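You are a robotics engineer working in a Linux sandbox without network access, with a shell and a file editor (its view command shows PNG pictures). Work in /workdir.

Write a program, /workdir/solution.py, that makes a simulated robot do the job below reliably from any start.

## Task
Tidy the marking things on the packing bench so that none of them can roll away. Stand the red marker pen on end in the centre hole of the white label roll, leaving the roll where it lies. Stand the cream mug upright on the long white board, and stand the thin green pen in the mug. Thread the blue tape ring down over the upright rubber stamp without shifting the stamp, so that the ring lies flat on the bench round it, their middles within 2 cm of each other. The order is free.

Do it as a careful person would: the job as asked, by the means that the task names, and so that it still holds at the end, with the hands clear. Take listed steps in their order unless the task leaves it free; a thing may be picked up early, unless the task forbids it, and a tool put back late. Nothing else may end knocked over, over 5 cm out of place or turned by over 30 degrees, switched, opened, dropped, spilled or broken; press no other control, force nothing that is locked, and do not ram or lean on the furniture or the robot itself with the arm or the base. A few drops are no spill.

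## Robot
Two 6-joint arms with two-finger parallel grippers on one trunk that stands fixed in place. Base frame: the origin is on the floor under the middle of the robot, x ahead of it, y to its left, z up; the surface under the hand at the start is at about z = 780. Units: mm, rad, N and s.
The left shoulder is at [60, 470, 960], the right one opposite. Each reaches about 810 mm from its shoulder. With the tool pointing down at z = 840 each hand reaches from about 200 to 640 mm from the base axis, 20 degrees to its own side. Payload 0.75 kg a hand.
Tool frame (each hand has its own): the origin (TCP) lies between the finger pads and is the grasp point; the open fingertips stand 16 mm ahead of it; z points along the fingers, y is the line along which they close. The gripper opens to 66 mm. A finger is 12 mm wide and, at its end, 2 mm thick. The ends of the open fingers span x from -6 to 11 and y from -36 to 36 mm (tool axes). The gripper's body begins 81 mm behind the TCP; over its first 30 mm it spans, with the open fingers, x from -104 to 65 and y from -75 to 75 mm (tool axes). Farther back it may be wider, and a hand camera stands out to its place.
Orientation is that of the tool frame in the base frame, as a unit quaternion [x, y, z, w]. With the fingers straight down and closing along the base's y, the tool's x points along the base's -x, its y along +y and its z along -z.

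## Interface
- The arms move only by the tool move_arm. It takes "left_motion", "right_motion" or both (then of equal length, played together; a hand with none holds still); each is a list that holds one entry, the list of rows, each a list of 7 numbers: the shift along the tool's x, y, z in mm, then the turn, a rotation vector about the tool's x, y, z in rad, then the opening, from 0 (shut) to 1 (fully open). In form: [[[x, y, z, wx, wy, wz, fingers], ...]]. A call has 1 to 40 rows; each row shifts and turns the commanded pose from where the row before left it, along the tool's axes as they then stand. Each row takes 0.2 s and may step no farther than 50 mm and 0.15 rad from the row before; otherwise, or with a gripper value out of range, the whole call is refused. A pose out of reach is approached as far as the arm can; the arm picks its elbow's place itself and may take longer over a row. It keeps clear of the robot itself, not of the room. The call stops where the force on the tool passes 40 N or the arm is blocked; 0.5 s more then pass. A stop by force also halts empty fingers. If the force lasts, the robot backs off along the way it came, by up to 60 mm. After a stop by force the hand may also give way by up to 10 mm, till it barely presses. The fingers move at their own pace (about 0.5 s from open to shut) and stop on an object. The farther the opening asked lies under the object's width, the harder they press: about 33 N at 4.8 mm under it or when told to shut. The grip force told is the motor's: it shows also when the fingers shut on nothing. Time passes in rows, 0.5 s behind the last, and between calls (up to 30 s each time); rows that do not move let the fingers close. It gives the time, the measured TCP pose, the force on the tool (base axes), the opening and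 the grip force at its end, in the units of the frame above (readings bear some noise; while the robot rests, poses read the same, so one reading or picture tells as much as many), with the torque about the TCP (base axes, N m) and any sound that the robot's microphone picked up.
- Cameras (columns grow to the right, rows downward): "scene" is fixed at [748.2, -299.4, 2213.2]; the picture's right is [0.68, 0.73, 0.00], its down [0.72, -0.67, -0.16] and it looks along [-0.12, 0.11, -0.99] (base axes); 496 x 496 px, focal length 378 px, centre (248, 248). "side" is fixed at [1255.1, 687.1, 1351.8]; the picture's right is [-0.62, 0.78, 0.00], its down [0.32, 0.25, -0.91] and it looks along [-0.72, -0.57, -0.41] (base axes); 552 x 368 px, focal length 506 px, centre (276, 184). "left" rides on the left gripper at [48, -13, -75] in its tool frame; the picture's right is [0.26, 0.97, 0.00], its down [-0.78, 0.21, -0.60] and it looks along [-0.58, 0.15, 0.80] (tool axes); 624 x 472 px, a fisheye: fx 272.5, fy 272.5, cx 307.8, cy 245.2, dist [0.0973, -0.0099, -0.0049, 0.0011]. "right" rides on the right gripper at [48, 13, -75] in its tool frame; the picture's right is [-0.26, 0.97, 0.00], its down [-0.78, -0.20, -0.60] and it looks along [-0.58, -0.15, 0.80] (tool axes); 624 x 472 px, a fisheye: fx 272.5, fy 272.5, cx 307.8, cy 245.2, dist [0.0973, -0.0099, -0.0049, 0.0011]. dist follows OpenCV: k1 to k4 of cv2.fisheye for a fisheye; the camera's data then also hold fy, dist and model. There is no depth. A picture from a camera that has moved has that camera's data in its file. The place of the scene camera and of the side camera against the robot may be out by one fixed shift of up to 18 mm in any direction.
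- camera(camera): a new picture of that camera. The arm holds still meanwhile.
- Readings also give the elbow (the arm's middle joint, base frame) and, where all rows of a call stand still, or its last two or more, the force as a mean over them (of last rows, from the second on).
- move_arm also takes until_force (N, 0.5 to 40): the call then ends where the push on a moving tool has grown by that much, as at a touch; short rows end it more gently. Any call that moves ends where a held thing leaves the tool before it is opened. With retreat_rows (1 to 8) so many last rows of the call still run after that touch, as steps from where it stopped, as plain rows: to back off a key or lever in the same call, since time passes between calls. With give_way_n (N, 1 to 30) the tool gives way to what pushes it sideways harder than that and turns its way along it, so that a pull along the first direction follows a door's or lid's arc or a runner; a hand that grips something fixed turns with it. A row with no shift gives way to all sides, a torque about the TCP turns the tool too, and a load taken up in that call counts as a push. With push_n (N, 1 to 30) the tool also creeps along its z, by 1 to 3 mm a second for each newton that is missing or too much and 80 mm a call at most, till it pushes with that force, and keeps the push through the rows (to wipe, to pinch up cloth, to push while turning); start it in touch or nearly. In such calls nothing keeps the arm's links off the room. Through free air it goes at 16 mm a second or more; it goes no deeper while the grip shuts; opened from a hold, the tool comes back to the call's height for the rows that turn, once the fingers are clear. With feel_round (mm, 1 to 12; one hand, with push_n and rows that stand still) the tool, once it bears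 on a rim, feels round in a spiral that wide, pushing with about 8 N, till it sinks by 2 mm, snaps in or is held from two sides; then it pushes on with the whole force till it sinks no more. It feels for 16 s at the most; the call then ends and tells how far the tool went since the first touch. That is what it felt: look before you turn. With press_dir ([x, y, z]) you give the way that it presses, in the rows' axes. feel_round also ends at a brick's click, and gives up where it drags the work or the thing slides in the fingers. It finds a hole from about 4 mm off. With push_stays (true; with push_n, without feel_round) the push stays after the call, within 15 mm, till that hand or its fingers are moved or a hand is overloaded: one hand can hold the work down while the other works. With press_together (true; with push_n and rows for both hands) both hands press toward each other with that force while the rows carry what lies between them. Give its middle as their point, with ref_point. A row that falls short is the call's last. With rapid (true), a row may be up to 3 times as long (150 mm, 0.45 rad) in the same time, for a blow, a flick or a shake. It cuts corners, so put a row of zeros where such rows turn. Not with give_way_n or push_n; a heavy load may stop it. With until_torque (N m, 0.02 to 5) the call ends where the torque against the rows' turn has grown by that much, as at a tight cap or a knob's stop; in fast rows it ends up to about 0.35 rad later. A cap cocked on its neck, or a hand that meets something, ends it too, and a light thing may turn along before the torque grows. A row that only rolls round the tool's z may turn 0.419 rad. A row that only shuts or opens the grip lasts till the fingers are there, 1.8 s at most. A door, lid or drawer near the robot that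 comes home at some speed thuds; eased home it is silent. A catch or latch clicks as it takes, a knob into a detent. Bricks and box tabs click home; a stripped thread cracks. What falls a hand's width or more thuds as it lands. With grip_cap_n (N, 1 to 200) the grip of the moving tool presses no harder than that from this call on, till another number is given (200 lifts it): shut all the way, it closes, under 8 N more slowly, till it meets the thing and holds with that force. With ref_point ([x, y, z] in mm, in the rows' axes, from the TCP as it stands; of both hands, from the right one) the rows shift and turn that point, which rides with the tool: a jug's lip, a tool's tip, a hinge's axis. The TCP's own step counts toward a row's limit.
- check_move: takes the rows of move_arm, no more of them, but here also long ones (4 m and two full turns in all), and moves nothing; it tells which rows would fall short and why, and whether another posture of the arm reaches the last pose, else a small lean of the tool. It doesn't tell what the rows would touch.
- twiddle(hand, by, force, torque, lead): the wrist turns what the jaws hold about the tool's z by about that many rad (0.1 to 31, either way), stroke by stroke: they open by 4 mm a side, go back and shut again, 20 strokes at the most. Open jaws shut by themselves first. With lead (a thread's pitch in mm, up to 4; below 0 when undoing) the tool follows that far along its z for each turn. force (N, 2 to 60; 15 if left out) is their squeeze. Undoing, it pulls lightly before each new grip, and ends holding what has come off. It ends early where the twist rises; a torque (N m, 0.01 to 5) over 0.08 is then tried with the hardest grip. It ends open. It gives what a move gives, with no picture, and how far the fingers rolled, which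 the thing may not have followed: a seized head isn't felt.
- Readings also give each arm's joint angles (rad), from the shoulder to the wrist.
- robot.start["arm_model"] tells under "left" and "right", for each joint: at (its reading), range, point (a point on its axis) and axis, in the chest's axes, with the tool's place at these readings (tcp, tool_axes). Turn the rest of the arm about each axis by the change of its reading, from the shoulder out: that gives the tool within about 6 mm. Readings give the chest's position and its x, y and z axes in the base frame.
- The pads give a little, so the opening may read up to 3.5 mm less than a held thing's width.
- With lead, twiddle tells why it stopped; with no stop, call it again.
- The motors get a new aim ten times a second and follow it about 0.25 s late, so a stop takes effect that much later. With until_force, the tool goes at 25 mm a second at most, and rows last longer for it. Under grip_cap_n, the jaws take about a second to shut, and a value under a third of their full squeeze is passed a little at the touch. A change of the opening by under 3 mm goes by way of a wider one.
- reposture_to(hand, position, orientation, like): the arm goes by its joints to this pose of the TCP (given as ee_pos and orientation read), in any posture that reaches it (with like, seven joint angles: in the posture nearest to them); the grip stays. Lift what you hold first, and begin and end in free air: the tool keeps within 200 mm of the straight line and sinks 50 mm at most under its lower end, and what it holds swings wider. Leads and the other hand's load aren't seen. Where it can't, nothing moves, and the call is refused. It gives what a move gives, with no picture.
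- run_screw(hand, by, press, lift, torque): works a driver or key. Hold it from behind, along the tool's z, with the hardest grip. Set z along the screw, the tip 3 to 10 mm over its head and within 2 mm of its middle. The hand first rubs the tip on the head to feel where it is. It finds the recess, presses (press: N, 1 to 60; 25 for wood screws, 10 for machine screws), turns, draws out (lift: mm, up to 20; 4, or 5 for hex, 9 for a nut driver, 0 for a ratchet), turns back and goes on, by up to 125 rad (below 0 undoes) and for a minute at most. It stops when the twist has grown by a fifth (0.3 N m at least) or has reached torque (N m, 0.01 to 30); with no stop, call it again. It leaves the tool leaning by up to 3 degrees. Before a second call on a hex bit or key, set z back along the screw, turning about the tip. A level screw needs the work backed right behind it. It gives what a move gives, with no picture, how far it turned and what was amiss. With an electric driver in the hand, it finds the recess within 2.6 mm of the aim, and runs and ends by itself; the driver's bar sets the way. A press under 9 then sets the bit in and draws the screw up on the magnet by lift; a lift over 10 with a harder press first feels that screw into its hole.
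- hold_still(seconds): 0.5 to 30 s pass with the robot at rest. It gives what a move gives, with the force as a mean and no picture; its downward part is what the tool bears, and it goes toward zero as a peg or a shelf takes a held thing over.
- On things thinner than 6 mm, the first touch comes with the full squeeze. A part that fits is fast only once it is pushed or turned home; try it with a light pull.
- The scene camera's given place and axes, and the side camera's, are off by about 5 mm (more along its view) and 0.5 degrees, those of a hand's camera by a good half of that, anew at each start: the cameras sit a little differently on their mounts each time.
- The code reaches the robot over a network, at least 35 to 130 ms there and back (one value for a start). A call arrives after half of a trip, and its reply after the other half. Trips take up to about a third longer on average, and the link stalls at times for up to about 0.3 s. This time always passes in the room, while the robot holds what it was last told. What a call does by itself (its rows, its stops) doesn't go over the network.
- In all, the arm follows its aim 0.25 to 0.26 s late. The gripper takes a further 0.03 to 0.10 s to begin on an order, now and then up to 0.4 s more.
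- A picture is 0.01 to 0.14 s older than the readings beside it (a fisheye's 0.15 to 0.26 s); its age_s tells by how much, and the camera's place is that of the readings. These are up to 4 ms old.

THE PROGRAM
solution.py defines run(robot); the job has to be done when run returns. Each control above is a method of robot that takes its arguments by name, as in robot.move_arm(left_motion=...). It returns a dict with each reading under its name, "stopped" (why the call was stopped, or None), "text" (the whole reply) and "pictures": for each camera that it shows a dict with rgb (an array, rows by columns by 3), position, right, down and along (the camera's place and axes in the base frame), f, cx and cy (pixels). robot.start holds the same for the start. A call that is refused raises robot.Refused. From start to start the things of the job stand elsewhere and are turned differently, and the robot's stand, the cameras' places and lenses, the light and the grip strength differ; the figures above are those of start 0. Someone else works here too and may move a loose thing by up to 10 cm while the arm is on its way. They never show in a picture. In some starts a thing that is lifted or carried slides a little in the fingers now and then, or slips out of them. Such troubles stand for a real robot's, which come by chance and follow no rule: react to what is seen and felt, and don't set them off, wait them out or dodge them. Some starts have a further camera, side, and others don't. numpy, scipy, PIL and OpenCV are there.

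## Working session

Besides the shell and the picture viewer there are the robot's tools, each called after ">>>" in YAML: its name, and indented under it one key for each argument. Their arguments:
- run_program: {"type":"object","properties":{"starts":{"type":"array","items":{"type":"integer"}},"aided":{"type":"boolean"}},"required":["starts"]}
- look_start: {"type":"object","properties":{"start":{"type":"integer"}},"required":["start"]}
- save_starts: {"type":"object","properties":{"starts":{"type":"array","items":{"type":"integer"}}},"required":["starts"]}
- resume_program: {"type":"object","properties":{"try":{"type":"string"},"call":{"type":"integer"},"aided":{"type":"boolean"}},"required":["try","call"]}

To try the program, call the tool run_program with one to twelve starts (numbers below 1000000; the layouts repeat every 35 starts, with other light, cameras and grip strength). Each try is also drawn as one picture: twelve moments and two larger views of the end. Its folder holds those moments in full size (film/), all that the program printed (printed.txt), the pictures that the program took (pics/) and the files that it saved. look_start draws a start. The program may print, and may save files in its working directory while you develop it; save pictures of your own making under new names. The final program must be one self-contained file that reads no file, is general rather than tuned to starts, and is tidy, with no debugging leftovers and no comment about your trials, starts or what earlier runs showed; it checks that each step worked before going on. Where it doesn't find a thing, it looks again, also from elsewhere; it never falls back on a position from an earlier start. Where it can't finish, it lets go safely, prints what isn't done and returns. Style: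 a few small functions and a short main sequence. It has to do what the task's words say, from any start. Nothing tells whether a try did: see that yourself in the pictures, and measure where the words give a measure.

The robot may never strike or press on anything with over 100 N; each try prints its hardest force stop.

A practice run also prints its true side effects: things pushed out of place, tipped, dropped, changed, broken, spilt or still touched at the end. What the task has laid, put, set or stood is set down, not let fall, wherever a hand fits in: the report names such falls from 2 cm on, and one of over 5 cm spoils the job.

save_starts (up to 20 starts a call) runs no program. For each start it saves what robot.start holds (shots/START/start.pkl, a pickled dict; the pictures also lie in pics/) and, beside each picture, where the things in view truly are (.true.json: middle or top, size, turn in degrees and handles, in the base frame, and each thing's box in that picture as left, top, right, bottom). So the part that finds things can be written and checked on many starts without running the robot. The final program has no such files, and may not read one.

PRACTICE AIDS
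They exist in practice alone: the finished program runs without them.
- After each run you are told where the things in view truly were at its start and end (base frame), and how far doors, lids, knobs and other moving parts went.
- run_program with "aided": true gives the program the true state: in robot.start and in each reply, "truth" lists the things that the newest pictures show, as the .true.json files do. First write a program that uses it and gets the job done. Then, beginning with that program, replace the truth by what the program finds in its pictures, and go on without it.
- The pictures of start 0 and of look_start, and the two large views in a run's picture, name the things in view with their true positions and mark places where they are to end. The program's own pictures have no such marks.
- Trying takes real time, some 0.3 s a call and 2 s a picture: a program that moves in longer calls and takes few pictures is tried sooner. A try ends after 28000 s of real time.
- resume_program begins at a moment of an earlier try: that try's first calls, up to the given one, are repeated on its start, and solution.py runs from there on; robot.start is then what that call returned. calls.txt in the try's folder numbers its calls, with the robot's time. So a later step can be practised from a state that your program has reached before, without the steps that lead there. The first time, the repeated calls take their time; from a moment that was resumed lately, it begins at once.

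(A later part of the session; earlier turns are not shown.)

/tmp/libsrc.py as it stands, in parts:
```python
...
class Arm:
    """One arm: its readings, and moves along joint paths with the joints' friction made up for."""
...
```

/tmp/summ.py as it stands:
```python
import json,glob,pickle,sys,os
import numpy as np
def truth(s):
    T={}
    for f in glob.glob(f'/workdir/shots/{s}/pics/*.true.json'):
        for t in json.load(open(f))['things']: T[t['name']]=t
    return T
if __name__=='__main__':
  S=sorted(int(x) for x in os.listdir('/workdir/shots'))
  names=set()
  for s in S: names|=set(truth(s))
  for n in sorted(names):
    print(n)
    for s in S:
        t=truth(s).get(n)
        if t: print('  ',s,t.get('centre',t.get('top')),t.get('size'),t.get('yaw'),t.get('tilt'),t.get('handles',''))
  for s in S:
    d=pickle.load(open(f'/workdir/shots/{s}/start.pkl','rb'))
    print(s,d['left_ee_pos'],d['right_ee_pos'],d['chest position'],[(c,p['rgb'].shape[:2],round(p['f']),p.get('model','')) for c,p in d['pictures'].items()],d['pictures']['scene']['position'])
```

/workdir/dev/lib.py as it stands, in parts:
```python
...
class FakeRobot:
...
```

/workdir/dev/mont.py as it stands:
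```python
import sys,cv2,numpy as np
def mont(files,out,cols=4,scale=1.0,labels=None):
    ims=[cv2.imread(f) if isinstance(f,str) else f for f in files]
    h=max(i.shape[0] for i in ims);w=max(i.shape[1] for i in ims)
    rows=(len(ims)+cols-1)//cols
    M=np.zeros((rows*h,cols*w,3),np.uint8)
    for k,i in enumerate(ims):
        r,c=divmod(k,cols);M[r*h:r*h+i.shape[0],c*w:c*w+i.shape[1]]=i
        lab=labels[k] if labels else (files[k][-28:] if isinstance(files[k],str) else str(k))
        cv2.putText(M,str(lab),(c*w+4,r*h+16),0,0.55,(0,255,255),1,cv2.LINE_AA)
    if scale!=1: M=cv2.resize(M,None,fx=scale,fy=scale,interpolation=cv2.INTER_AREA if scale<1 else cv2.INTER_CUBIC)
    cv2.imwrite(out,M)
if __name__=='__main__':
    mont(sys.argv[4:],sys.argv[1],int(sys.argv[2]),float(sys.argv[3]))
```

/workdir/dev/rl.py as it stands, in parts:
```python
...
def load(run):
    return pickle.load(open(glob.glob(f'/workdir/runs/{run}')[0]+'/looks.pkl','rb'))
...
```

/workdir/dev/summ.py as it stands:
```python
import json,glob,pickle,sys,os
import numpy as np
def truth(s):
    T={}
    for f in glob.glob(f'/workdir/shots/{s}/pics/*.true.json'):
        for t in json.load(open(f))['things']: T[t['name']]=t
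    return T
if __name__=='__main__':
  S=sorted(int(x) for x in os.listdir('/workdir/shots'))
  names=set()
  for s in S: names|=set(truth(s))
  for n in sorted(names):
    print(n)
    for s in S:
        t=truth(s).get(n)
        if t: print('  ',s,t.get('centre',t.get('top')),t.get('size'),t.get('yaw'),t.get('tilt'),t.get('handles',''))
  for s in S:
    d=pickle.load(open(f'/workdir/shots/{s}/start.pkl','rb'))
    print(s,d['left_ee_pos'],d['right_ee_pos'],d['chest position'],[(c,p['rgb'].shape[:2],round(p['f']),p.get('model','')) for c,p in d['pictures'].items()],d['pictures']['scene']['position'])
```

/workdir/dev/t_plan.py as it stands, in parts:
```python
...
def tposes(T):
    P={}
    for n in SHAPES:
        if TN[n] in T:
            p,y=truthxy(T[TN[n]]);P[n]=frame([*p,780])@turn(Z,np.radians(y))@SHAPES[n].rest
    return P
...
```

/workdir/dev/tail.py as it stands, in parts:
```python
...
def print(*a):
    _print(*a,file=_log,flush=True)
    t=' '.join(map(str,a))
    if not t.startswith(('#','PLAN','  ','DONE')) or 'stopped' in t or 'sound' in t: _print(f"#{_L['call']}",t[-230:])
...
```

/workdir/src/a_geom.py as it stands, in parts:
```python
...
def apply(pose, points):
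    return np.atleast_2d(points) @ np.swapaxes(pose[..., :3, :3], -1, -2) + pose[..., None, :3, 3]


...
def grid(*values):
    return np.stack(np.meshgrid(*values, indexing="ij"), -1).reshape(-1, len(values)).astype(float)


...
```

```bash
cd /workdir && cat src/f_plan.py src/g_cell.py
```

```text
# ---------------------------------------------------------------- choosing grips and ways

# tools: the tool's possible poses in the thing's frame. Then the openings to approach, to hold and to let go,
# and the least and the most width that is read while the thing is held.
Grips = namedtuple("Grips", "tools costs approach hold release widths")
# poses: the thing's possible poses in the target's frame. stages: heights above them at which to look and correct.
Goal = namedtuple("Goal", "target poses costs stages")
Plan = namedtuple("Plan", "cost hand grip spot")
FURNITURE = [box((-300, -2000, 0), (2000, 2000, BENCH_Z)), box((-300, -600, 0), (178, 600, 833)),
             box((-300, -45, 0), (100, 45, 2000))]
BODY = np.r_[grid(np.linspace(-104, 65, 9), np.linspace(-75, 75, 7), [-81, -111]), grid([-45, 45], [-45, 45], [-160, -220])]
# The point in the tool's frame that its camera sees best.
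SIGHT = np.array([6, 0, 192])


def finger_points(width):
    heights = np.arange(15, -81, -8)
    sections = np.transpose([np.interp(heights, FINGER[::-1, 0], column) for column in FINGER[::-1].T])
    corners = np.vstack([finger_corners(sections, width, side) for side in (1, -1)])
    return np.linspace(corners[:, :2], corners[:, 2:], 4).reshape(-1, 3)


def clearance(points, things, furniture=FURNITURE):
    """The least distance of each set of points from the things and the furniture."""
    gaps = [solid(points) for solid in furniture] + [distance_to(name, pose, points) for name, pose in things.items()]
    return np.min(gaps, axis=(0, -1))


def crowding(tools, width, things):
    """The cost of the hand's nearness to anything at these tool poses; the fingers may touch the bench."""
    fingers = clearance(apply(tools, finger_points(width)), things, FURNITURE[1:])
    body = clearance(apply(tools, BODY), things)
    return 3 * ramp(fingers, 15, 0) ** 2 + 3 * ramp(body, 30, 0) ** 2 + np.where((fingers < 2) | (body < 6), np.inf, 0)


def strain(arm, tools, heights):
    """The cost of the joints' nearness to their limits at these tool poses and at some heights above them."""
    q = np.array([inverse(arm.shoulder, raised(tools, height)) for height in (0, *heights)])
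    room = np.minimum(q - JOINT_LOW, JOINT_HIGH - q).min(axis=0) / [1, 0.25, 0.8, 1, 1, 1]
    unfit = (room.min(axis=-1) < 0.12) | (np.ptp(q, axis=0).max(axis=-1) > 1.2)
    return ramp(room, 0.7, 0) ** 2 @ [1, 1, 4, 1, 1, 1] + np.where(unfit, np.inf, 0)


def leaning(side, degrees):
    """Tool axes that close along y; with a positive lean the camera is on the upper side."""
    return turn(Z, side * np.pi) @ FINGERS_DOWN @ turn(Y, np.radians(degrees))


def rim_grips():
    """Grips on the mug's wall, away from its handle."""
    bearing, side, lean = grid(np.arange(60, 301, 20), [0, 1], np.arange(0, -61, -5)).T
    tools = turn(Z, np.radians(bearing - 90)) @ frame([0, 36, 95]) @ leaning(side, lean) @ frame([-3, 0, 8])
    return Grips(tools, (lean / 50) ** 2 + ((bearing - 180) / 240) ** 2, 36, 0, 28, (2.5, 11))


def inside_grips():
    """Grips that spread the fingers inside the tape ring."""
    heading, lean = grid(around(8), np.arange(-20, 21, 5)).T
    tools = turn(Z, heading) @ frame(25 * Z) @ leaning(0, lean) @ frame([-3, 0, 4])
    return Grips(tools, (lean / 15) ** 2, 30, FULL_OPENING, 46, (47, 63.5))


def rod_grips(radius, depth, spots, best_spot):
    """Grips across a lying rod, with the fingertips this deep below its axis."""
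    spot, side, lean = grid(spots, [0, 1], np.arange(-35, 36, 5)).T
    tips = frame(np.c_[spot, 0 * spot, 4.5 * np.abs(np.sin(np.radians(lean))) - depth])
    tools = turn(Y, -np.pi / 2) @ tips @ leaning(side, lean) @ frame([-3, 0, -15])
    costs = ((np.abs(lean) - 30) / 25) ** 2 + 0.5 * (lean < 0) + ((np.abs(spot) - best_spot) / 40) ** 2
    return Grips(tools, costs, 2 * radius + 24, 0, 2 * radius + 22, (2 * radius - 6, 2 * radius + 4))


def on_board():
    x, y, heading = grid([-24, -12, 0, 12, 24], np.linspace(-136, 136, 19), around(24)).T
    margin = np.minimum(71 - np.abs(x), 186 - np.abs(y))
    return Goal("board", frame(np.c_[x, y, 0 * x + 16]) @ turn(Z, heading), ramp(margin, 75, 45) ** 2, (22,))


def in_mug():
    heading, slant, end = grid(around(36), np.radians(np.arange(-20, 21, 5)), [0, np.pi]).T
    poses = frame(50 * Z) @ turn(Z, heading) @ turn(Y, slant) @ frame(np.outer(71 - 43 / np.cos(slant), Z)) @ turn(Y, end)
    return Goal("mug", poses, (slant / 0.44) ** 2, (105, 45))


def centred(target, height, stages):
    return Goal(target, frame(height * Z) @ turn(Z, around(72)), np.zeros(72), stages)


def on_bench(name, things):
    """Free places to lay a thing down, best where both arms reach."""
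    x, y, heading = grid(np.arange(240, 441, 25), np.arange(-360, 361, 30), around(12)).T
    poses = frame(np.c_[x, y, 0 * x + BENCH_Z]) @ turn(Z, heading) @ SHAPES[name].rest
    room = clearance(apply(poses, hull(name)[::3]), things, FURNITURE[1:])
    costs = np.abs(y) / 50 + x / 200 + 3 * ramp(room, 50, 15) ** 2
    return Goal(None, poses[room > 15], costs[room > 15], (25,))


def choose(arm, pose, grips, goal, things):
    """The best pair of a grip on the thing at this pose and a spot for it; with no pose it is held already."""
    tools, costs, target = grips.tools, grips.costs, things.get(goal.target, frame())
    if pose is not None:
        costs = costs + strain(arm, pose @ tools, (50, 100))
        fit = np.isfinite(costs)
        tools, costs = tools[fit], costs[fit] + crowding(pose @ tools[fit], grips.approach, things)
    best = Plan(np.inf, arm.hand, None, None)
    for i in np.argsort(costs):
        if costs[i] + goal.costs.min() >= best.cost:
            break
        places, start = target @ goal.poses @ tools[i], arm.q if pose is None else inverse(arm.shoulder, pose @ tools[i])
        totals = costs[i] + goal.costs + 0.15 * norm(inverse(arm.shoulder, places) - start, axis=1)
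        open_spots = np.flatnonzero(totals < best.cost)
        totals[open_spots] += strain(arm, places[open_spots], goal.stages[:1])
        for j in np.argsort(totals)[:80]:
            if totals[j] >= best.cost:
                break
            total = totals[j] + crowding(places[j], grips.release, things)
            if total < best.cost:
                best = Plan(total, arm.hand, tools[i], goal.poses[j])
    return best


def viewpoint(arm, point, best_lean, load, things):
    """The best tool pose from which the hand's camera sees a point, near the present posture, and its cost."""
    heading, lean = grid(around(24), np.arange(-60, 41, 10)).T
    tools = frame(point) @ turn(Z, heading) @ leaning(0, lean) @ frame(-SIGHT)
    costs = strain(arm, tools, ()) + 0.3 * norm(inverse(arm.shoulder, tools) - arm.q, axis=1)
    costs += 9 * ramp(clearance(apply(tools, load), things), 40, 10) + (0 if best_lean is None else ((lean - best_lean) / 25) ** 2)
    return costs.min(), tools[costs.argmin()]


# ---------------------------------------------------------------- the robot at its bench

PARKING = {"left": (270, 560, 1040), "right": (270, -560, 1040)}
LOOKOUTS = [(330, 0), (330, 230), (330, 460), (520, 350), (560, 120), (520, -150), (330, -230), (400, -450)]
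FROM_ABOVE, FROM_ASIDE = 10, -20


class Cell:
    """The robot, with what it knows of the bench. One arm works at a time, while the other is parked."""

    def __init__(self, robot):
        self.robot, self.arms = robot, {hand: Arm(robot, hand) for hand in PARKING}
        self.map, self.hand, self.view = Map(self.arms), "left", None
        for camera in ("scene", *self.arms):
            self.study(View(camera, robot.start["pictures"][camera]), SHAPES)

    @property
    def arm(self):
        return self.arms[self.hand]

    @property
    def tool(self):
        return self.map.tool(self.hand)

    def study(self, view, sought):
        """Learn from a picture, searching it for the sought things; returns the names of all that were seen."""
        self.view = view
        if view.camera in self.arms:
            arm = self.arms[view.camera]
            arm.note(view.read_pose @ inv(arm.mount))
            self.map.drift(view.camera)
            self.map.calibrate_mount(view, arm.width)
            view.hide_fingers(inv(self.map.camera(view)) @ self.map.tool(view.camera), arm.width)
        return {name for name in SHAPES if self.map.observe(view, name, name in sought)}

    def look(self, *sought, camera=None):
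        camera = camera or self.hand
        return self.study(View(camera, self.robot.camera(camera=camera)["pictures"][camera]), sought)

    def joints(self, tool):
        """The joint readings at which the tool truly has this pose."""
        q = inverse(self.arm.shoulder, tool)
        for _ in range(3):
            q = inverse(self.arm.shoulder, tool @ inv(self.map.correction(self.hand, q)))
        return q

    def load(self):
        """Points that span the hand and what it holds, in the tool's frame."""
        held = [apply(inv(self.tool) @ self.map.pose(name), hull(name)) for name in self.map.holder]
        return np.vstack([BODY[::2], finger_points(FULL_OPENING)[::5], *held])

    def move(self, tool, pace=0.5):
        """Move the tool in a straight line."""
        line = self.tool @ twist(np.outer(np.linspace(1 / 6, 1, 6), step_between(self.tool, tool)))
        self.arm.follow([self.joints(pose) for pose in line], pace)

    def settle(self, tool, within):
        """Correct the tool's place, in free air, until it is this near the pose."""
        for _ in range(3):
            if norm((self.tool - tool)[:3, 3] * [1, 1, 0.3]) > within or apart(self.tool, tool) > 4 * within:
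                self.move(tool)

    def travel(self, tool):
        """Go to a pose by the joints, rising as far as the hand and its load need to clear what is on the way."""
        arm, heights = self.arm, np.arange(0, 160, 10)
        path = np.linspace(arm.q, self.joints(tool), 24)
        tools = np.array([forward(arm.shoulder, q)[0] @ self.map.correction(self.hand, q) for q in path])
        gaps = clearance(apply(raised(tools, heights[:, None]), self.load()), self.map.resting())
        lifts = np.max((gaps < np.clip(gaps[0, [0, -1]].min() - 3, 10, 25)) * (heights[:, None] + 10), axis=0)
        lifts = maximum_filter1d(np.minimum(np.maximum.accumulate(lifts), np.maximum.accumulate(lifts[::-1])[::-1]), 7)
        lifts = uniform_filter1d(lifts.astype(float), 5)
        lifted = [inverse(arm.shoulder, raised(forward(arm.shoulder, q)[0], lift)) for q, lift in zip(path, lifts)]
        arm.follow(np.unwrap([*lifted, path[-1]], axis=0), 0.7 if self.map.holder else 1.0)

    def park(self, hand):
        self.hand = hand
        if norm(self.arm.pose[:3, 3] - PARKING[hand]) > 60:
            self.travel(frame(PARKING[hand]) @ FINGERS_DOWN)

    def use(self, hand):
        self.park("left" if hand == "right" else "right")
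        self.hand = hand

    def look_at(self, point, lean, *sought):
        """Look at a point from close by, with the hand that holds something or else with the one that does it best."""
        views = {hand: viewpoint(self.arms[hand], point, lean, self.load(), self.map.resting())
                 for hand in self.map.holder.values() or self.arms}
        hand = min(views, key=lambda hand: views[hand][0] + 1.5 * (hand != self.hand))
        if np.isinf(views[hand][0]):
            return self.look(*sought, camera="scene")
        self.use(hand)
        self.travel(views[hand][1])
        return self.look(*sought)

    def inspect(self, name, lean, *sought):
        points = apply(self.map.pose(name), hull(name))
        return self.look_at(np.r_[self.map.pose(name)[:2, 3], points[:, 2].max() - 10], lean, *sought)

    def locate(self, name):
        """Make sure that a thing's place is known, looking from more and more places."""
        if name in self.map.anchors or name in self.look(name) or name in self.look(name, camera="scene"):
            return
        for x, y in LOOKOUTS:
            if name in self.look_at((x, y, BENCH_Z + 90), 0, name) or name in self.look(name, camera="scene"):
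                return
        raise Trouble(f"the {name} is nowhere to be seen")
```

```bash
cd /workdir && cat src/h_work.py dev/tail.py dev/log.py dev/ed.py
```

```text
# ---------------------------------------------------------------- the job

Job = namedtuple("Job", "words grips goal")
JOBS = {
    "mug": Job("stand the mug on the board", rim_grips(), on_board()),
    "pen": Job("stand the pen in the mug", rod_grips(5, 6.5, [-45, -37, 37, 45], 37), in_mug()),
    "tape": Job("thread the tape ring over the stamp", inside_grips(), centred("stamp", 0, (90, 27, 8))),
    "marker": Job("stand the marker in the roll", rod_grips(8.7, 7.5, [-10, 5, 20, 35], 5), centred("roll", 67.5, (50, 30))),
}
ROUNDS = 5


def best_plan(cell, name, goal):
    plans = [choose(arm, cell.map.pose(name), JOBS[name].grips, goal, cell.map.resting(name)) for arm in cell.arms.values()]
    return min(plans, key=lambda plan: plan.cost)


def prepare(cell, name):
    """See a thing from close by and plan its way: to its goal, or to a place from where the other arm can take it on."""
    cell.locate(JOBS[name].goal.target)
    cell.locate(name)
    if name not in cell.inspect(name, FROM_ABOVE, name):
        cell.map.forget(name)
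        cell.locate(name)
        cell.inspect(name, FROM_ABOVE, name)
    for goal in (JOBS[name].goal, on_bench(name, cell.map.resting(name))):
        plan = best_plan(cell, name, goal)
        if plan.grip is not None:
            return plan, goal
    raise Trouble(f"neither arm has a way to move the {name}")


def approach(cell, name, plan):
    """Bring the fingers to a thing, looking on the way; False if it is no longer where it was."""
    planned = cell.map.pose(name) @ plan.grip
    cell.use(plan.hand)
    cell.arm.opening = JOBS[name].grips.approach
    cell.travel(raised(planned, 35) @ frame(-50 * Z))
    for height, leeway in ((32, 25), (0, 10), (None, 6)):
        seen = name in cell.look()
        grip = cell.map.pose(name) @ plan.grip
        if not seen or apart(grip, planned) > leeway:
            cell.move(raised(planned, 70))
            return False
        if height == 0:
            cell.settle(raised(grip, 32), 2.5)
        if height is not None:
            cell.move(raised(grip, height))
        planned = grip
    return True


def is_held(cell, name):
    least, most = JOBS[name].grips.widths
    return cell.arm.opening == JOBS[name].grips.hold and least < cell.arm.width < most


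def pick(cell, name):
    """Grip a thing and lift it a little; returns the goal that it was gripped for."""
    for _ in range(4):
        plan, goal = prepare(cell, name)
        if approach(cell, name, plan):
            break
    else:
        raise Trouble(f"the {name} is never where it was seen")
    cell.arm.grip(JOBS[name].grips.hold)
    if is_held(cell, name):
        cell.map.assume(name, cell.map.pose(name), IN_HAND, cell.hand)
        cell.move(raised(cell.tool, 25), 0.4)
        cell.look()
    if not is_held(cell, name):
        raise Trouble(f"the {name} is not in the hand")
    return goal


def lower(cell, name, goal, spot):
    """Carry the held thing over a spot and lower it in stages; False if it catches on something on the way down."""
    def tool_at(height):
        pose = cell.map.resting().get(goal.target, frame()) @ spot
        return raised(pose, height) @ inv(cell.map.pose(name)) @ cell.tool

    top = goal.stages[0] + 15
    cell.travel(tool_at(top))
    if goal.target not in cell.look() | {None}:
        if goal.target not in cell.inspect(goal.target, None, goal.target):
            cell.map.forget(goal.target)
            raise Trouble(f"the {goal.target} is not where it was seen")
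        cell.travel(tool_at(top))
    for height, next_height in zip((*goal.stages, -2), (*goal.stages[1:], -2, None)):
        cell.move(tool_at(height), 0.3)
        cell.look()
        if not is_held(cell, name):
            raise Trouble(f"the {name} has slipped out")
        if (cell.tool - tool_at(max(height, 0)))[2, 3] > 7 and height != goal.stages[0]:
            cell.move(raised(cell.tool, top - height))
            return False
        if height > 20 and next_height < 35:
            cell.settle(tool_at(height), 1)
    return True


def let_go(cell, name):
    """Open the fingers and take the hand away upwards."""
    cell.arm.grip(JOBS[name].grips.release)
    if name in cell.map.holder:
        cell.map.assume(name, cell.map.pose(name), IN_HAND)
    cell.move(raised(cell.tool, np.clip(BENCH_Z + 165 - cell.tool[2, 3], 40, 100)))


def place(cell, name, goal):
    """Set the held thing down at a goal."""
    for _ in range(4):
        grips = JOBS[name].grips._replace(tools=[inv(cell.map.pose(name)) @ cell.tool], costs=[0])
        plan = choose(cell.arm, None, grips, goal, cell.map.resting())
        if plan.spot is not None and lower(cell, name, goal, plan.spot):
            return let_go(cell, name)
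    raise Trouble(f"the {name} does not go down at its place")


def recover(cell, name):
    """Empty the hand after a trouble: what it still holds is laid on the bench."""
    if is_held(cell, name):
        cell.move(raised(cell.tool, 40))
        place(cell, name, on_bench(name, cell.map.resting()))
    else:
        let_go(cell, name)


def pen_shows_in_mug(cell):
    """Whether there is something green in the mug's mouth in the latest picture."""
    mouth = np.vstack([circle(radius, 95, 4 * radius) for radius in range(2, 32, 2)])
    pose = inv(cell.map.camera(cell.view)) @ cell.map.pose("mug")
    red, green, _ = sample(cell.view.rgb, cell.view.project(apply(pose, mouth))).T
    greenness = (green - red) / (green + 20)
    return np.mean(greenness > np.median(greenness) + 0.18) > 0.015


def is_done(cell, name):
    """Look whether a thing that was last known near its goal now rests there."""
    goal = JOBS[name].goal
    if name not in cell.map.anchors or goal.target not in cell.map.anchors:
        return False
    spots = cell.map.pose(goal.target) @ goal.poses
    spot = spots[norm((spots - cell.map.pose(name)) * [30, 30, 30, 1], axis=(1, 2)).argmin()]
    if norm((spot - cell.map.pose(name))[:2, 3]) > 60:
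        return False
    cell.map.assume(name, spot, AT_GOAL)
    seen = cell.inspect(name, FROM_ASIDE)
    if name == "pen":
        return "mug" in seen and pen_shows_in_mug(cell)
    misses = (cell.map.pose(goal.target) @ goal.poses - cell.map.pose(name))[:, :3]
    return name in seen and np.min(norm(misses[..., 3] / [16, 16, 6], axis=1) + norm(misses[..., 2], axis=1)) < 1


def attempt(cell, name):
    """Move a thing once; returns whether it is at its goal afterwards."""
    try:
        place(cell, name, pick(cell, name))
    except Trouble as trouble:
        print(f"While trying to {JOBS[name].words}: {trouble}")
        recover(cell, name)
    if is_done(cell, name):
        return True
    cell.map.forget(name)
    return False


def run(robot):
    cell, undone = Cell(robot), list(JOBS)
    try:
        for name in 2 * list(JOBS):
            ready = name in undone and JOBS[name].goal.target not in undone
            if ready and any(attempt(cell, name) for _ in range(3)):
                undone.remove(name)
        cell.park(cell.hand)
    except (Trouble, robot.Refused) as trouble:
        print(f"Giving up: {trouble}")
    for name in undone:
        print(f"Not done: {JOBS[name].words}")


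# ---- development logging
import pickle as _pk, time as _tm, traceback as _tb, types as _ty
np.set_printoptions(precision=2,suppress=True,linewidth=200)
_TN={'tape':'masking tape','roll':'large label roll','stamp':'rubber stamp','marker':'marker pen','mug':'mug','board':'stop board','pen':'pen'}
_L={'n':0,'truth':None,'looks':[],'call':0,'q':[]}
_log=open('log.txt','w');_print=print
def print(*a):
    _print(*a,file=_log,flush=True)
    t=' '.join(map(str,a))
    if not t.startswith(('#','PLAN','  ','DONE')) or 'stopped' in t or 'sound' in t: _print(f"#{_L['call']}",t[-230:])
class _Proxy:
    def __init__(s,r): s.r=r;s.start=r.start;s.Refused=r.Refused;_L['truth']=r.start.get('truth')
    def __getattr__(s,k):
        def f(**a):
            r=getattr(s.r,k)(**a);_L['call']+=1
            if k=='camera': _L['truth']=r.get('truth')
            else:
                h=a.get('hand') or ('left' if 'left_motion' in a else 'right')
                who='/'.join(f.name for f in _tb.extract_stack()[-8:-2] if f.name not in('run','follow','g','drive'))
                print(f"#{_L['call']} t={r['time_s']} {h[0]} {who} n={len(a.get(h+'_motion',[[]])[0])} p={r[h+'_ee_pos']} F={r[h+'_contact_force']} w={r[h+'_grip_width']} gf={r[h+'_grasp_force']}",r['stopped'] or '',[l for l in r['text'].split('\n') if 'sound' in l or 'short' in l] or '')
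            return r
        return f
def _err(M,n):
    P=M.pose(n);t=[t for t in _L['truth'] or [] if t['name']==_TN[n]]
    c=apply(P,{'mug':[18.5,0,47.5],'tape':[0,0,12.5],'roll':[0,0,21],'stamp':[0,0,39],'board':[0,0,8]}.get(n,[0,0,0]))[0]
    tl=np.degrees(np.arccos(np.clip(P[2,2],-1,1)))
    return (f"{np.round(c-t[0]['centre'],1)} tilt {tl:.0f}/{t[0].get('tilt')}" if t else f"at {c.round(1)} tilt {tl:.0f}")
_study=Cell.study;_fit=View.fit;_upd=Map.update
def _u(s,view,name,fit):
    _L['q'].append((name,round(float(fit.quality),2)));return _upd(s,view,name,fit)
Map.update=_u
def _s(s,view,sought):
    M=s.map;t=_tm.process_time();_L['q']=[]
    snap=dict(call=_L['call'],camera=view.camera,picture=view.picture,sought=list(sought),truth=_L['truth'],map=copy.deepcopy({k:v for k,v in vars(M).items() if k!='arms'}),arms={h:copy.deepcopy({k:v for k,v in vars(a).items() if k!='robot'}) for h,a in s.arms.items()})
    seen=_study(s,view,sought);snap['seen']=seen;_L['looks'].append(snap);q=dict(_L['q'])
    print(f"#{_L['call']} LOOK{len(_L['looks'])-1} {view.camera} {list(sought)} {_tm.process_time()-t:.1f}s fing={q.get(None)} | "+' | '.join(f"{n}{'*' if n in M.holder else ''} q{q.get(n)} {_err(M,n)}" for n in SHAPES if n in seen),'MISSED',[n for n in [*sought,*M.holder] if n not in seen] or '')
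    return seen
Cell.study=_s
_choose=choose
def _ln(T): return round(np.degrees(np.arccos(min(1,-T[2,2])))*np.sign(T[2,0]))
def choose(arm,pose,grips,goal,things):
    t=_tm.process_time();p=_choose(arm,pose,grips,goal,things)
    if p.grip is None: print('PLAN none',arm.hand,goal.target,f'{_tm.process_time()-t:.1f}s');return p
    T=arm.pose if pose is None else pose@p.grip;G=things.get(goal.target,frame())@p.spot@p.grip
    print('PLAN',arm.hand,goal.target,round(p.cost,2),'lean',_ln(T),inverse(arm.shoulder,T),'grip',p.grip[:3,3].round(),'->',G[:3,3].round(),_ln(G),inverse(arm.shoulder,G),f'{_tm.process_time()-t:.1f}s')
    return p
_move=Cell.move
def g(s,tool,*a,**k):
    r=_move(s,tool,*a,**k);T=s.tool
    print('     miss',(T-tool)[:3,3].round(1),(step_between(tool,T)[3:]*1e3).round(),'offs',(s.arm.offset*1e3).round(),'q',s.arm.q);return r
Cell.move=g
_prep=prepare
def prepare(c,n):
    _L['picks']=_L.get('picks','')+' '+n;return _prep(c,n)
_done=is_done
def is_done(c,n):
    r=_done(c,n);print('DONE?',n,r);return r
_run=run
def run(robot):
    try: _run(_Proxy(robot));_print('picks',_L.get('picks'))
    finally: _pk.dump(_L['looks'],open('looks.pkl','wb'))
"""log.py RUN [from to]: compact log showing only the things of the current job"""
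import sys,re
L=open(f'/workdir/runs/{sys.argv[1]}/log.txt').read().split('\n')
a,b=(int(sys.argv[2]),int(sys.argv[3])) if len(sys.argv)>2 else (0,9999)
pair={'board':'mug','mug':'pen','stamp':'tape','roll':'marker'};cur=['mug','board'];n=0;out=[]
for l in L:
    m=re.match(r'#(\d+)',l)
    if m: n=int(m[1])
    m=re.search(r"LOOK\d+ \w+ \['(\w+)'\]",l)
    if m and '*' not in l:
        for t,o in pair.items():
            if o==m[1]: cur=[o,t]
    if not a<=n<=b: continue
    if 'LOOK' in l:
        l,ms=l.split('MISSED');p=l.split(' | ');l=re.sub(r' [\d.]+s fing=',' f',p[0])+' '+'|'.join(x for x in p[1:] if x.split(' ')[0].strip('*') in cur)+('MISSED'+ms if ms.strip() else '')
    l=l.replace('<genexpr>/','').replace('attempt/','').replace('is_done/','').replace('inspect/look_at/','insp/')
    l=re.sub(r'(p|F)=\[([^\]]*)\]',lambda m:m[1]+str([round(float(x)) for x in m[2].split(',')]).replace(' ',''),l)
    l=re.sub(r' gf=\S+| t=\S+| n=\d+','',l);l=re.sub(r' +',' ',l).replace('[ ','[').replace(' ]',']')
    l=re.sub(r'stopped in row (\d+).*passed its limit.*',r'STOP@\1',l)
    if l.startswith(' miss'): out[-1]+=l.split(']')[0]+']'
    else: out.append(l)
print('\n'.join(out))
def sub(f,a,b,n=1):
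    f='/workdir/src/'+[x for x in __import__('os').listdir('/workdir/src') if x.startswith(f+'_')][0]
    s=open(f).read();assert s.count(a)>=1,(f,a);open(f,'w').write(s.replace(a,b) if n==0 else s.replace(a,b,n))
```

```bash
cd /workdir && ls runs runs/008_start10 && sed -n '/^_run=run/,$p' solution.py | head -80; cat dev/rl.py dev/t_plan.py dev/lib.py
```

```text
runs:
002_start0
003_start0
003_start35
004_start0
004_start10
005_start2
005_start9
006_start0
006_start10
007_start1
007_start11
007_start2
007_start3
007_start4
007_start9
008_start10
008_start11

runs/008_start10:
calls.txt
film
film.png
log.txt
looks.pkl
pics
printed.txt
solution.py
_run=run
def run(robot):
    try: _run(_Proxy(robot));_print('picks',_L.get('picks'))
    finally: _pk.dump(_L['looks'],open('looks.pkl','wb'))

def _run(robot):
    cell=Cell(robot)
    for ln in (0,-25,25,-45,45):
        side,lean=grid([0,1],[ln]).T
        ok=(side==0)==(lean>0) if ln else side>=0
        side,lean=side[ok],lean[ok]
        a=np.radians(np.abs(lean))
        tools=frame(np.c_[39+30*np.cos(a),0*a,54-26*np.sin(a)])@leaning(side,lean)@frame([-3,0,0])
        print('EXP',ln,tools[0][:3,2])
        JOBS['mug']=JOBS['mug']._replace(grips=Grips(tools,0*a,36,0,32,(2.5,16)))
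        cell.locate('mug');cell.inspect('mug',FROM_ABOVE,'mug')
        home=frame([450,400,780])@turn(Z,np.radians(170))
        G=Goal(None,home[None],np.zeros(1),(25,))
        plan=best_plan(cell,'mug',G)
        if plan.grip is None or not approach(cell,'mug',plan): print('no');continue
        cell.arm.grip(0);cell.map.assume('mug',cell.map.pose('mug'),IN_HAND,'left')
        cell.move(raised(cell.tool,30),.4);cell.look()
        robot.camera(camera='scene')
        cell.move(frame([40,0,0])@cell.tool);cell.move(frame([-40,0,0])@cell.tool);cell.look()
        try: place(cell,'mug',G)
        except Trouble as e: print(e);let_go(cell,'mug')
        cell.map.forget('mug')
"""rl.py RUN i j k ... : replay looks offline and draw them"""
from lib import *
def load(run):
    return pickle.load(open(glob.glob(f'/workdir/runs/{run}')[0]+'/looks.pkl','rb'))
def cell_of(s):
    s=copy.deepcopy(s);c=Cell.__new__(Cell);c.arms={}
    for h,d in s['arms'].items():
        a=Arm.__new__(Arm);vars(a).update(d);c.arms[h]=a
    c.map=Map(c.arms);vars(c.map).update(s['map'])
    return c,View(s['camera'],s['picture'])
def terr(M,n,truth):
    P=M.pose(n);t=[t for t in truth or [] if t['name']==TN[n]]
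    c=apply(P,{'mug':[18.5,0,47.5],'tape':[0,0,12.5],'roll':[0,0,21],'stamp':[0,0,39],'board':[0,0,8]}.get(n,[0,0,0]))[0]
    return np.round(c-t[0]['centre'],1) if t else None
if __name__=='__main__':
    ims=[];labs=[]
    for a in sys.argv[1:]:
        if '_' in a: L=load(a);continue
        s=L[int(a)];c,v=cell_of(s);seen=c.study(v,s['sought'])
        print(a,s['call'],s['camera'],s['sought'],'was',s['seen'],'now',{n:terr(c.map,n,s['truth']) for n in seen})
        ims.append(draw(c.map,v));labs.append(f"{a} {' '.join(seen)}")
    mont(ims,'/workdir/view/a.png',min(3,len(ims)),1 if len(ims)>2 else 1.5,labs)
from lib import *
from summ import truth
def tposes(T):
    P={}
    for n in SHAPES:
        if TN[n] in T:
            p,y=truthxy(T[TN[n]]);P[n]=frame([*p,780])@turn(Z,np.radians(y))@SHAPES[n].rest
    return P
def desc(T):
    return f'p{T[:3,3].round()} lean{np.degrees(np.arccos(-T[2,2]))*np.sign(T[2,0]):.0f}'
if __name__=='__main__':
  for s in map(int,sys.argv[2:]):
    P=tposes(truth(s));R=FakeRobot(s)
    if 'stamp' not in P: P['stamp']=frame([450,0,780])@turn(Z,np.pi/2)
    arms={h:Arm(R,h) for h in('left','right')}
    for n in sys.argv[1].split(','):
      for k in range(2):
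        t=time.time();J=JOBS[n];oth={k:v for k,v in P.items() if k!=n}
        for G in(J.goal,on_bench(n,oth)):
            p=min([choose(a,P[n],J.grips,G,oth) for a in arms.values()],key=lambda p:p.cost)
            if p.grip is not None: break
        else: print(s,n,'NO PLAN');break
        goal=P.get(G.target,frame())@p.spot;a=arms[p.hand];A,B=P[n]@p.grip,goal@p.grip
        print(s,n,p.hand[0],'' if G.target else 'RELAY',round(p.cost,1),desc(A),'q3',inverse(a.shoulder,A)[2].round(2),'c',clearance(apply(A,finger_points(J.grips.approach)),oth,FURNITURE[1:]).round(),clearance(apply(A,BODY),oth).round(),'->',desc(B),inverse(a.shoulder,B),p.spot[:2,3].round(),'c',clearance(apply(B,finger_points(J.grips.release)),oth,FURNITURE[1:]).round(),clearance(apply(B,BODY),oth).round(),f'{time.time()-t:.1f}s')
        P[n]=goal
        if G.target: break
import os;os.environ["OPENBLAS_NUM_THREADS"]="1"
import glob,pickle,json,sys,os,time
src=''.join(open(f).read() for f in sorted(glob.glob('/workdir/src/[a-z]_*.py')))
open('/tmp/libsrc.py','w').write(src)
exec(compile(src,'/tmp/libsrc.py','exec'))
np.set_printoptions(precision=2,suppress=True,linewidth=220)
from mont import mont
TN={'tape':'masking tape','roll':'large label roll','stamp':'rubber stamp','marker':'marker pen','mug':'mug','board':'stop board','pen':'pen'}
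class FakeArm:
    def __init__(s,h,st):
        s.hand=h;m=st['arm_model'][h];s.shoulder=np.array(m['point'][1])+[0,0,960];s.play=np.zeros(6)
        s.mount=inv(frame(np.array(m['tcp'])+[0,0,960],Rotation.from_matrix(np.array(m['tool_axes']).T).as_matrix()))@View(h,st['pictures'][h]).read_pose;s.q=None
    def see(s,v,w=66):
        s.pose=v.read_pose@inv(s.mount);q=inverse(s.shoulder,s.pose)
        if s.q is not None: s.play=np.clip(s.play+(q-s.q)/.01,-1,1)
        s.q=q
def truthxy(t):
    p=np.array(t['centre'][:2]);a=np.radians(t['yaw'])
    if t['name']=='mug': p=p-18.5*np.array([np.cos(a),np.sin(a)])
    return p,t['yaw']
def err(M,n,T):
    if n not in M.anchors: return f'{n}:MISSING'
    if TN[n] not in T: return f'{n}:?'
    P=M.pose(n)@inv(SHAPES[n].rest);p,y=truthxy(T[TN[n]]);k=360/SHAPES[n].symmetry
    dy=(np.degrees(np.arctan2(P[1,0],P[0,0]))-y+k/2)%k-k/2
    d=P[:2,3]-p
    return f'{n}:{d[0]:.0f},{d[1]:.0f}'+(f',{dy:.0f}d' if k>10 else '')
def draw(M,v,s=1):
    im=cv2.resize(v.picture['rgb'][...,::-1].copy(),None,fx=s,fy=s,interpolation=cv2.INTER_CUBIC)
    for c in cv2.findContours(cv2.resize((v.free>.5).astype('u1'),None,fx=s,fy=s),cv2.RETR_LIST,cv2.CHAIN_APPROX_NONE)[0]: cv2.polylines(im,[c],True,(0,140,255))
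    for n in M.anchors:
        T=inv(M.camera(v))@M.pose(n);rows,_=M.outline(v,n)(T)
        for p in (v.project(apply(T,rows[:,:3]))+.5)*s-.5: cv2.circle(im,(int(p[0]*16),int(p[1]*16)),12,(255,0,255),-1,cv2.LINE_AA,4)
    return im
cv2.setNumThreads(1)
class FakeRobot:
    def __init__(s,n): s.start=pickle.load(open(f'/workdir/shots/{n}/start.pkl','rb'))
```

```bash
cd /workdir && python3 dev/rl.py 008_start10 6 7 8 11 && cat runs/008_start10/printed.txt | tail; python3 - <<'E'
import pickle
L=pickle.load(open('/workdir/runs/008_start10/looks.pkl','rb'))
for i in range(3,14):
    print(i,[t for t in L[i]['truth'] if t['name']=='mug'])
E
```

```text
6 9 left [] was {'mug'} now {'mug': array([ 1.4, -1.1,  0.6])}
7 12 left [] was set() now {}
8 16 left [] was set() now {}
11 23 left [] was set() now {}
#0 EXP 0 [ 0.  0. -1.]
#25 EXP -25 [-0.42  0.   -0.91]
#28 no
#28 EXP 25 [-0.42  0.   -0.91]
#30 no
#30 EXP -45 [-0.71  0.   -0.71]
#32 no
#32 EXP 45 [-0.71  0.   -0.71]
#34 no
picks None
3 [{'name': 'mug', 'centre': [421.0, 394.0, 827.0], 'size': [116.0, 78.0, 95.0], 'yaw': -150.0, 'tilt': 0, 'foot_top_z': [780.0, 875.0], 'handles': [[374.0, 367.0, 835.0]]}]
4 [{'name': 'mug', 'centre': [421.0, 394.0, 827.0], 'size': [116.0, 78.0, 95.0], 'yaw': -150.0, 'tilt': 0, 'foot_top_z': [780.0, 875.0], 'handles': [[374.0, 367.0, 835.0]]}]
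5 [{'name': 'mug', 'centre': [421.0, 394.0, 827.0], 'size': [116.0, 78.0, 95.0], 'yaw': -150.0, 'tilt': 0, 'foot_top_z': [780.0, 875.0], 'handles': [[374.0, 367.0, 835.0]]}]
6 [{'name': 'mug', 'centre': [421.0, 394.0, 827.0], 'size': [116.0, 78.0, 95.0], 'yaw': -150.0, 'tilt': 0, 'foot_top_z': [780.0, 875.0], 'handles': [[374.0, 367.0, 835.0]]}]
7 [{'name': 'mug', 'centre': [415.0, 397.0, 839.0], 'size': [116.0, 78.0, 95.0], 'yaw': -148.0, 'tilt': 15, 'foot_top_z': [778.0, 899.0], 'handles': [[373.0, 370.0, 860.0]]}]
8 [{'name': 'mug', 'centre': [418.0, 394.0, 840.0], 'size': [116.0, 78.0, 95.0], 'yaw': -148.0, 'tilt': 17, 'foot_top_z': [778.0, 902.0], 'handles': [[376.0, 369.0, 863.0]]}]
9 [{'name': 'mug', 'centre': [423.0, 405.0, 844.0], 'size': [116.0, 78.0, 95.0], 'yaw': 170.0, 'tilt': 25, 'foot_top_z': [776.0, 912.0], 'handles': [[379.0, 413.0, 874.0]]}]
10 [{'name': 'mug', 'centre': [427.0, 405.0, 841.0], 'size': [116.0, 78.0, 95.0], 'yaw': 170.0, 'tilt': 19, 'foot_top_z': [777.0, 905.0], 'handles': [[380.0, 413.0, 867.0]]}]
11 [{'name': 'mug', 'centre': [430.0, 404.0, 828.0], 'size': [116.0, 78.0, 95.0], 'yaw': 171.0, 'tilt': 0, 'foot_top_z': [780.0, 875.0], 'handles': [[377.0, 413.0, 835.0]]}]
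12 [{'name': 'mug', 'centre': [430.0, 404.0, 827.0], 'size': [116.0, 78.0, 95.0], 'yaw': 171.0, 'tilt': 0, 'foot_top_z': [780.0, 875.0], 'handles': [[377.0, 413.0, 835.0]]}]
13 [{'name': 'mug', 'centre': [430.0, 404.0, 827.0], 'size': [116.0, 78.0, 95.0], 'yaw': 171.0, 'tilt': 0, 'foot_top_z': [780.0, 875.0], 'handles': [[377.0, 413.0, 835.0]]}]
```

```bash
cd /workdir/dev && cat > t_far.py <<'E'
from t_plan import *
for s in range(20):
    T=truth(s);P=tposes(T);R=FakeRobot(s);arms={h:Arm(R,h) for h in('left','right')}
    B=P['board'];o=[]
    for m in (47,40,30):
        pts=apply(B,grid(np.linspace(-71+m,71-m,5),np.linspace(-186+m,186-m,40),[0]))
        o.append([int(norm((pts-a.shoulder)[:,:2],axis=1).min()) for a in arms.values()])
    print(s,B[:2,3],T['stop board']['yaw'],T['stop board']['size'],o,'mug',P['mug'][:2,3].round(),T['mug']['yaw'],T['mug']['size'])
E
python3 t_far.py; python3 -c "
import pickle
s=pickle.load(open('/workdir/shots/2/start.pkl','rb'));print(s['arm_model']['left'])"
```

```text
0 [730. 118.] -66.0 [142.0, 372.0, 16.0] [[658, 751], [649, 743], [635, 730]] mug [477. 406.] 81.0 [116.0, 78.0, 95.0]
1 [799. 294.] 98.0 [142.0, 372.0, 16.0] [[622, 940], [612, 930], [599, 916]] mug [350. 476.] 9.0 [116.0, 78.0, 95.0]
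2 [714. 101.] 157.0 [142.0, 372.0, 16.0] [[722, 733], [715, 724], [705, 710]] mug [291. 279.] 121.0 [116.0, 78.0, 95.0]
3 [721. 248.] 94.0 [142.0, 372.0, 16.0] [[560, 861], [551, 851], [537, 837]] mug [374. 361.] -108.0 [116.0, 78.0, 95.0]
4 [790. 286.] -98.0 [142.0, 372.0, 16.0] [[612, 954], [604, 945], [593, 931]] mug [460. 435.] 107.0 [116.0, 78.0, 95.0]
5 [743. 168.] -167.0 [142.0, 372.0, 16.0] [[651, 851], [642, 841], [628, 828]] mug [345. 408.] -153.0 [116.0, 78.0, 95.0]
6 [770. 193.] -69.0 [142.0, 372.0, 16.0] [[647, 834], [637, 824], [623, 811]] mug [476. 366.] -90.0 [116.0, 78.0, 95.0]
7 [773. 209.] 11.0 [142.0, 372.0, 16.0] [[675, 895], [666, 886], [653, 872]] mug [549. 470.] 164.0 [116.0, 78.0, 95.0]
8 [737. 160.] -171.0 [142.0, 372.0, 16.0] [[655, 833], [646, 824], [633, 810]] mug [420. 330.] -12.0 [116.0, 78.0, 95.0]
9 [732. 127.] 150.0 [142.0, 372.0, 16.0] [[729, 759], [722, 750], [712, 737]] mug [293. 416.] 167.0 [116.0, 78.0, 95.0]
10 [701. 106.] -161.0 [142.0, 372.0, 16.0] [[621, 794], [611, 785], [597, 773]] mug [437. 403.] -150.0 [116.0, 78.0, 95.0]
11 [701.  49.] -161.0 [142.0, 372.0, 16.0] [[645, 764], [635, 756], [621, 744]] mug [351. 304.] 136.0 [116.0, 78.0, 95.0]
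12 [719. 196.] -90.0 [142.0, 372.0, 16.0] [[576, 826], [567, 816], [554, 802]] mug [401. 358.] 75.0 [116.0, 78.0, 95.0]
13 [765. 217.] 83.0 [142.0, 372.0, 16.0] [[608, 883], [599, 874], [587, 860]] mug [404. 439.] -3.0 [116.0, 78.0, 95.0]
14 [645. 138.] 177.0 [142.0, 372.0, 16.0] [[600, 726], [591, 716], [579, 702]] mug [484. 389.] -153.0 [116.0, 78.0, 95.0]
15 [757. 177.] -128.0 [142.0, 372.0, 16.0] [[615, 915], [607, 908], [594, 898]] mug [525. 442.] 101.0 [116.0, 78.0, 95.0]
16 [737. 110.] 91.0 [142.0, 372.0, 16.0] [[635, 772], [625, 762], [611, 748]] mug [468. 220.] 162.0 [116.0, 78.0, 95.0]
17 [729. 132.] -14.0 [142.0, 372.0, 16.0] [[707, 773], [700, 763], [689, 749]] mug [396. 425.] -24.0 [116.0, 78.0, 95.0]
18 [723.  82.] 9.0 [142.0, 372.0, 16.0] [[667, 778], [658, 769], [644, 756]] mug [470. 425.] 14.0 [116.0, 78.0, 95.0]
19 [724. 139.] 147.0 [142.0, 372.0, 16.0] [[713, 760], [706, 751], [696, 739]] mug [384. 501.] -69.0 [116.0, 78.0, 95.0]
{'at': [0.70232, 0.10577, 0.0, 1.43449, 0.00244, 1.61321, 0.70005], 'range': [[-3.05433, 3.05433], [-1.81514, 1.22173], [0.0, 0.0], [0.03491, 3.10669], [-3.05433, 3.05433], [-1.8326, 2.19911], [-3.05433, 3.05433]], 'point': [[60.0, 470.0, -48.0], [60.0, 470.0, 0.0], [60.0, 470.0, 0.0], [129.4, 411.3, 292.0], [282.0, 282.1, 298.1], [358.3, 217.6, 301.2], [357.2, 218.2, 196.4]], 'axis': [[0.0, 0.0, -1.0], [0.646, 0.7634, 0.0], [0.0, 0.0, 0.0], [0.646, 0.7634, 0.0], [-0.763, 0.6457, -0.0305], [0.646, 0.7633, -0.0025], [0.0107, -0.0059, 0.9999]], 'slides': [False, False, False, False, False, False, False], 'tcp': [356.2, 218.8, 101.4], 'tool_axes': [[-1.0, 0.0015, 0.01], [0.0016, 1.0, 0.0059], [-0.0099, 0.0059, -0.9999]]}
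```

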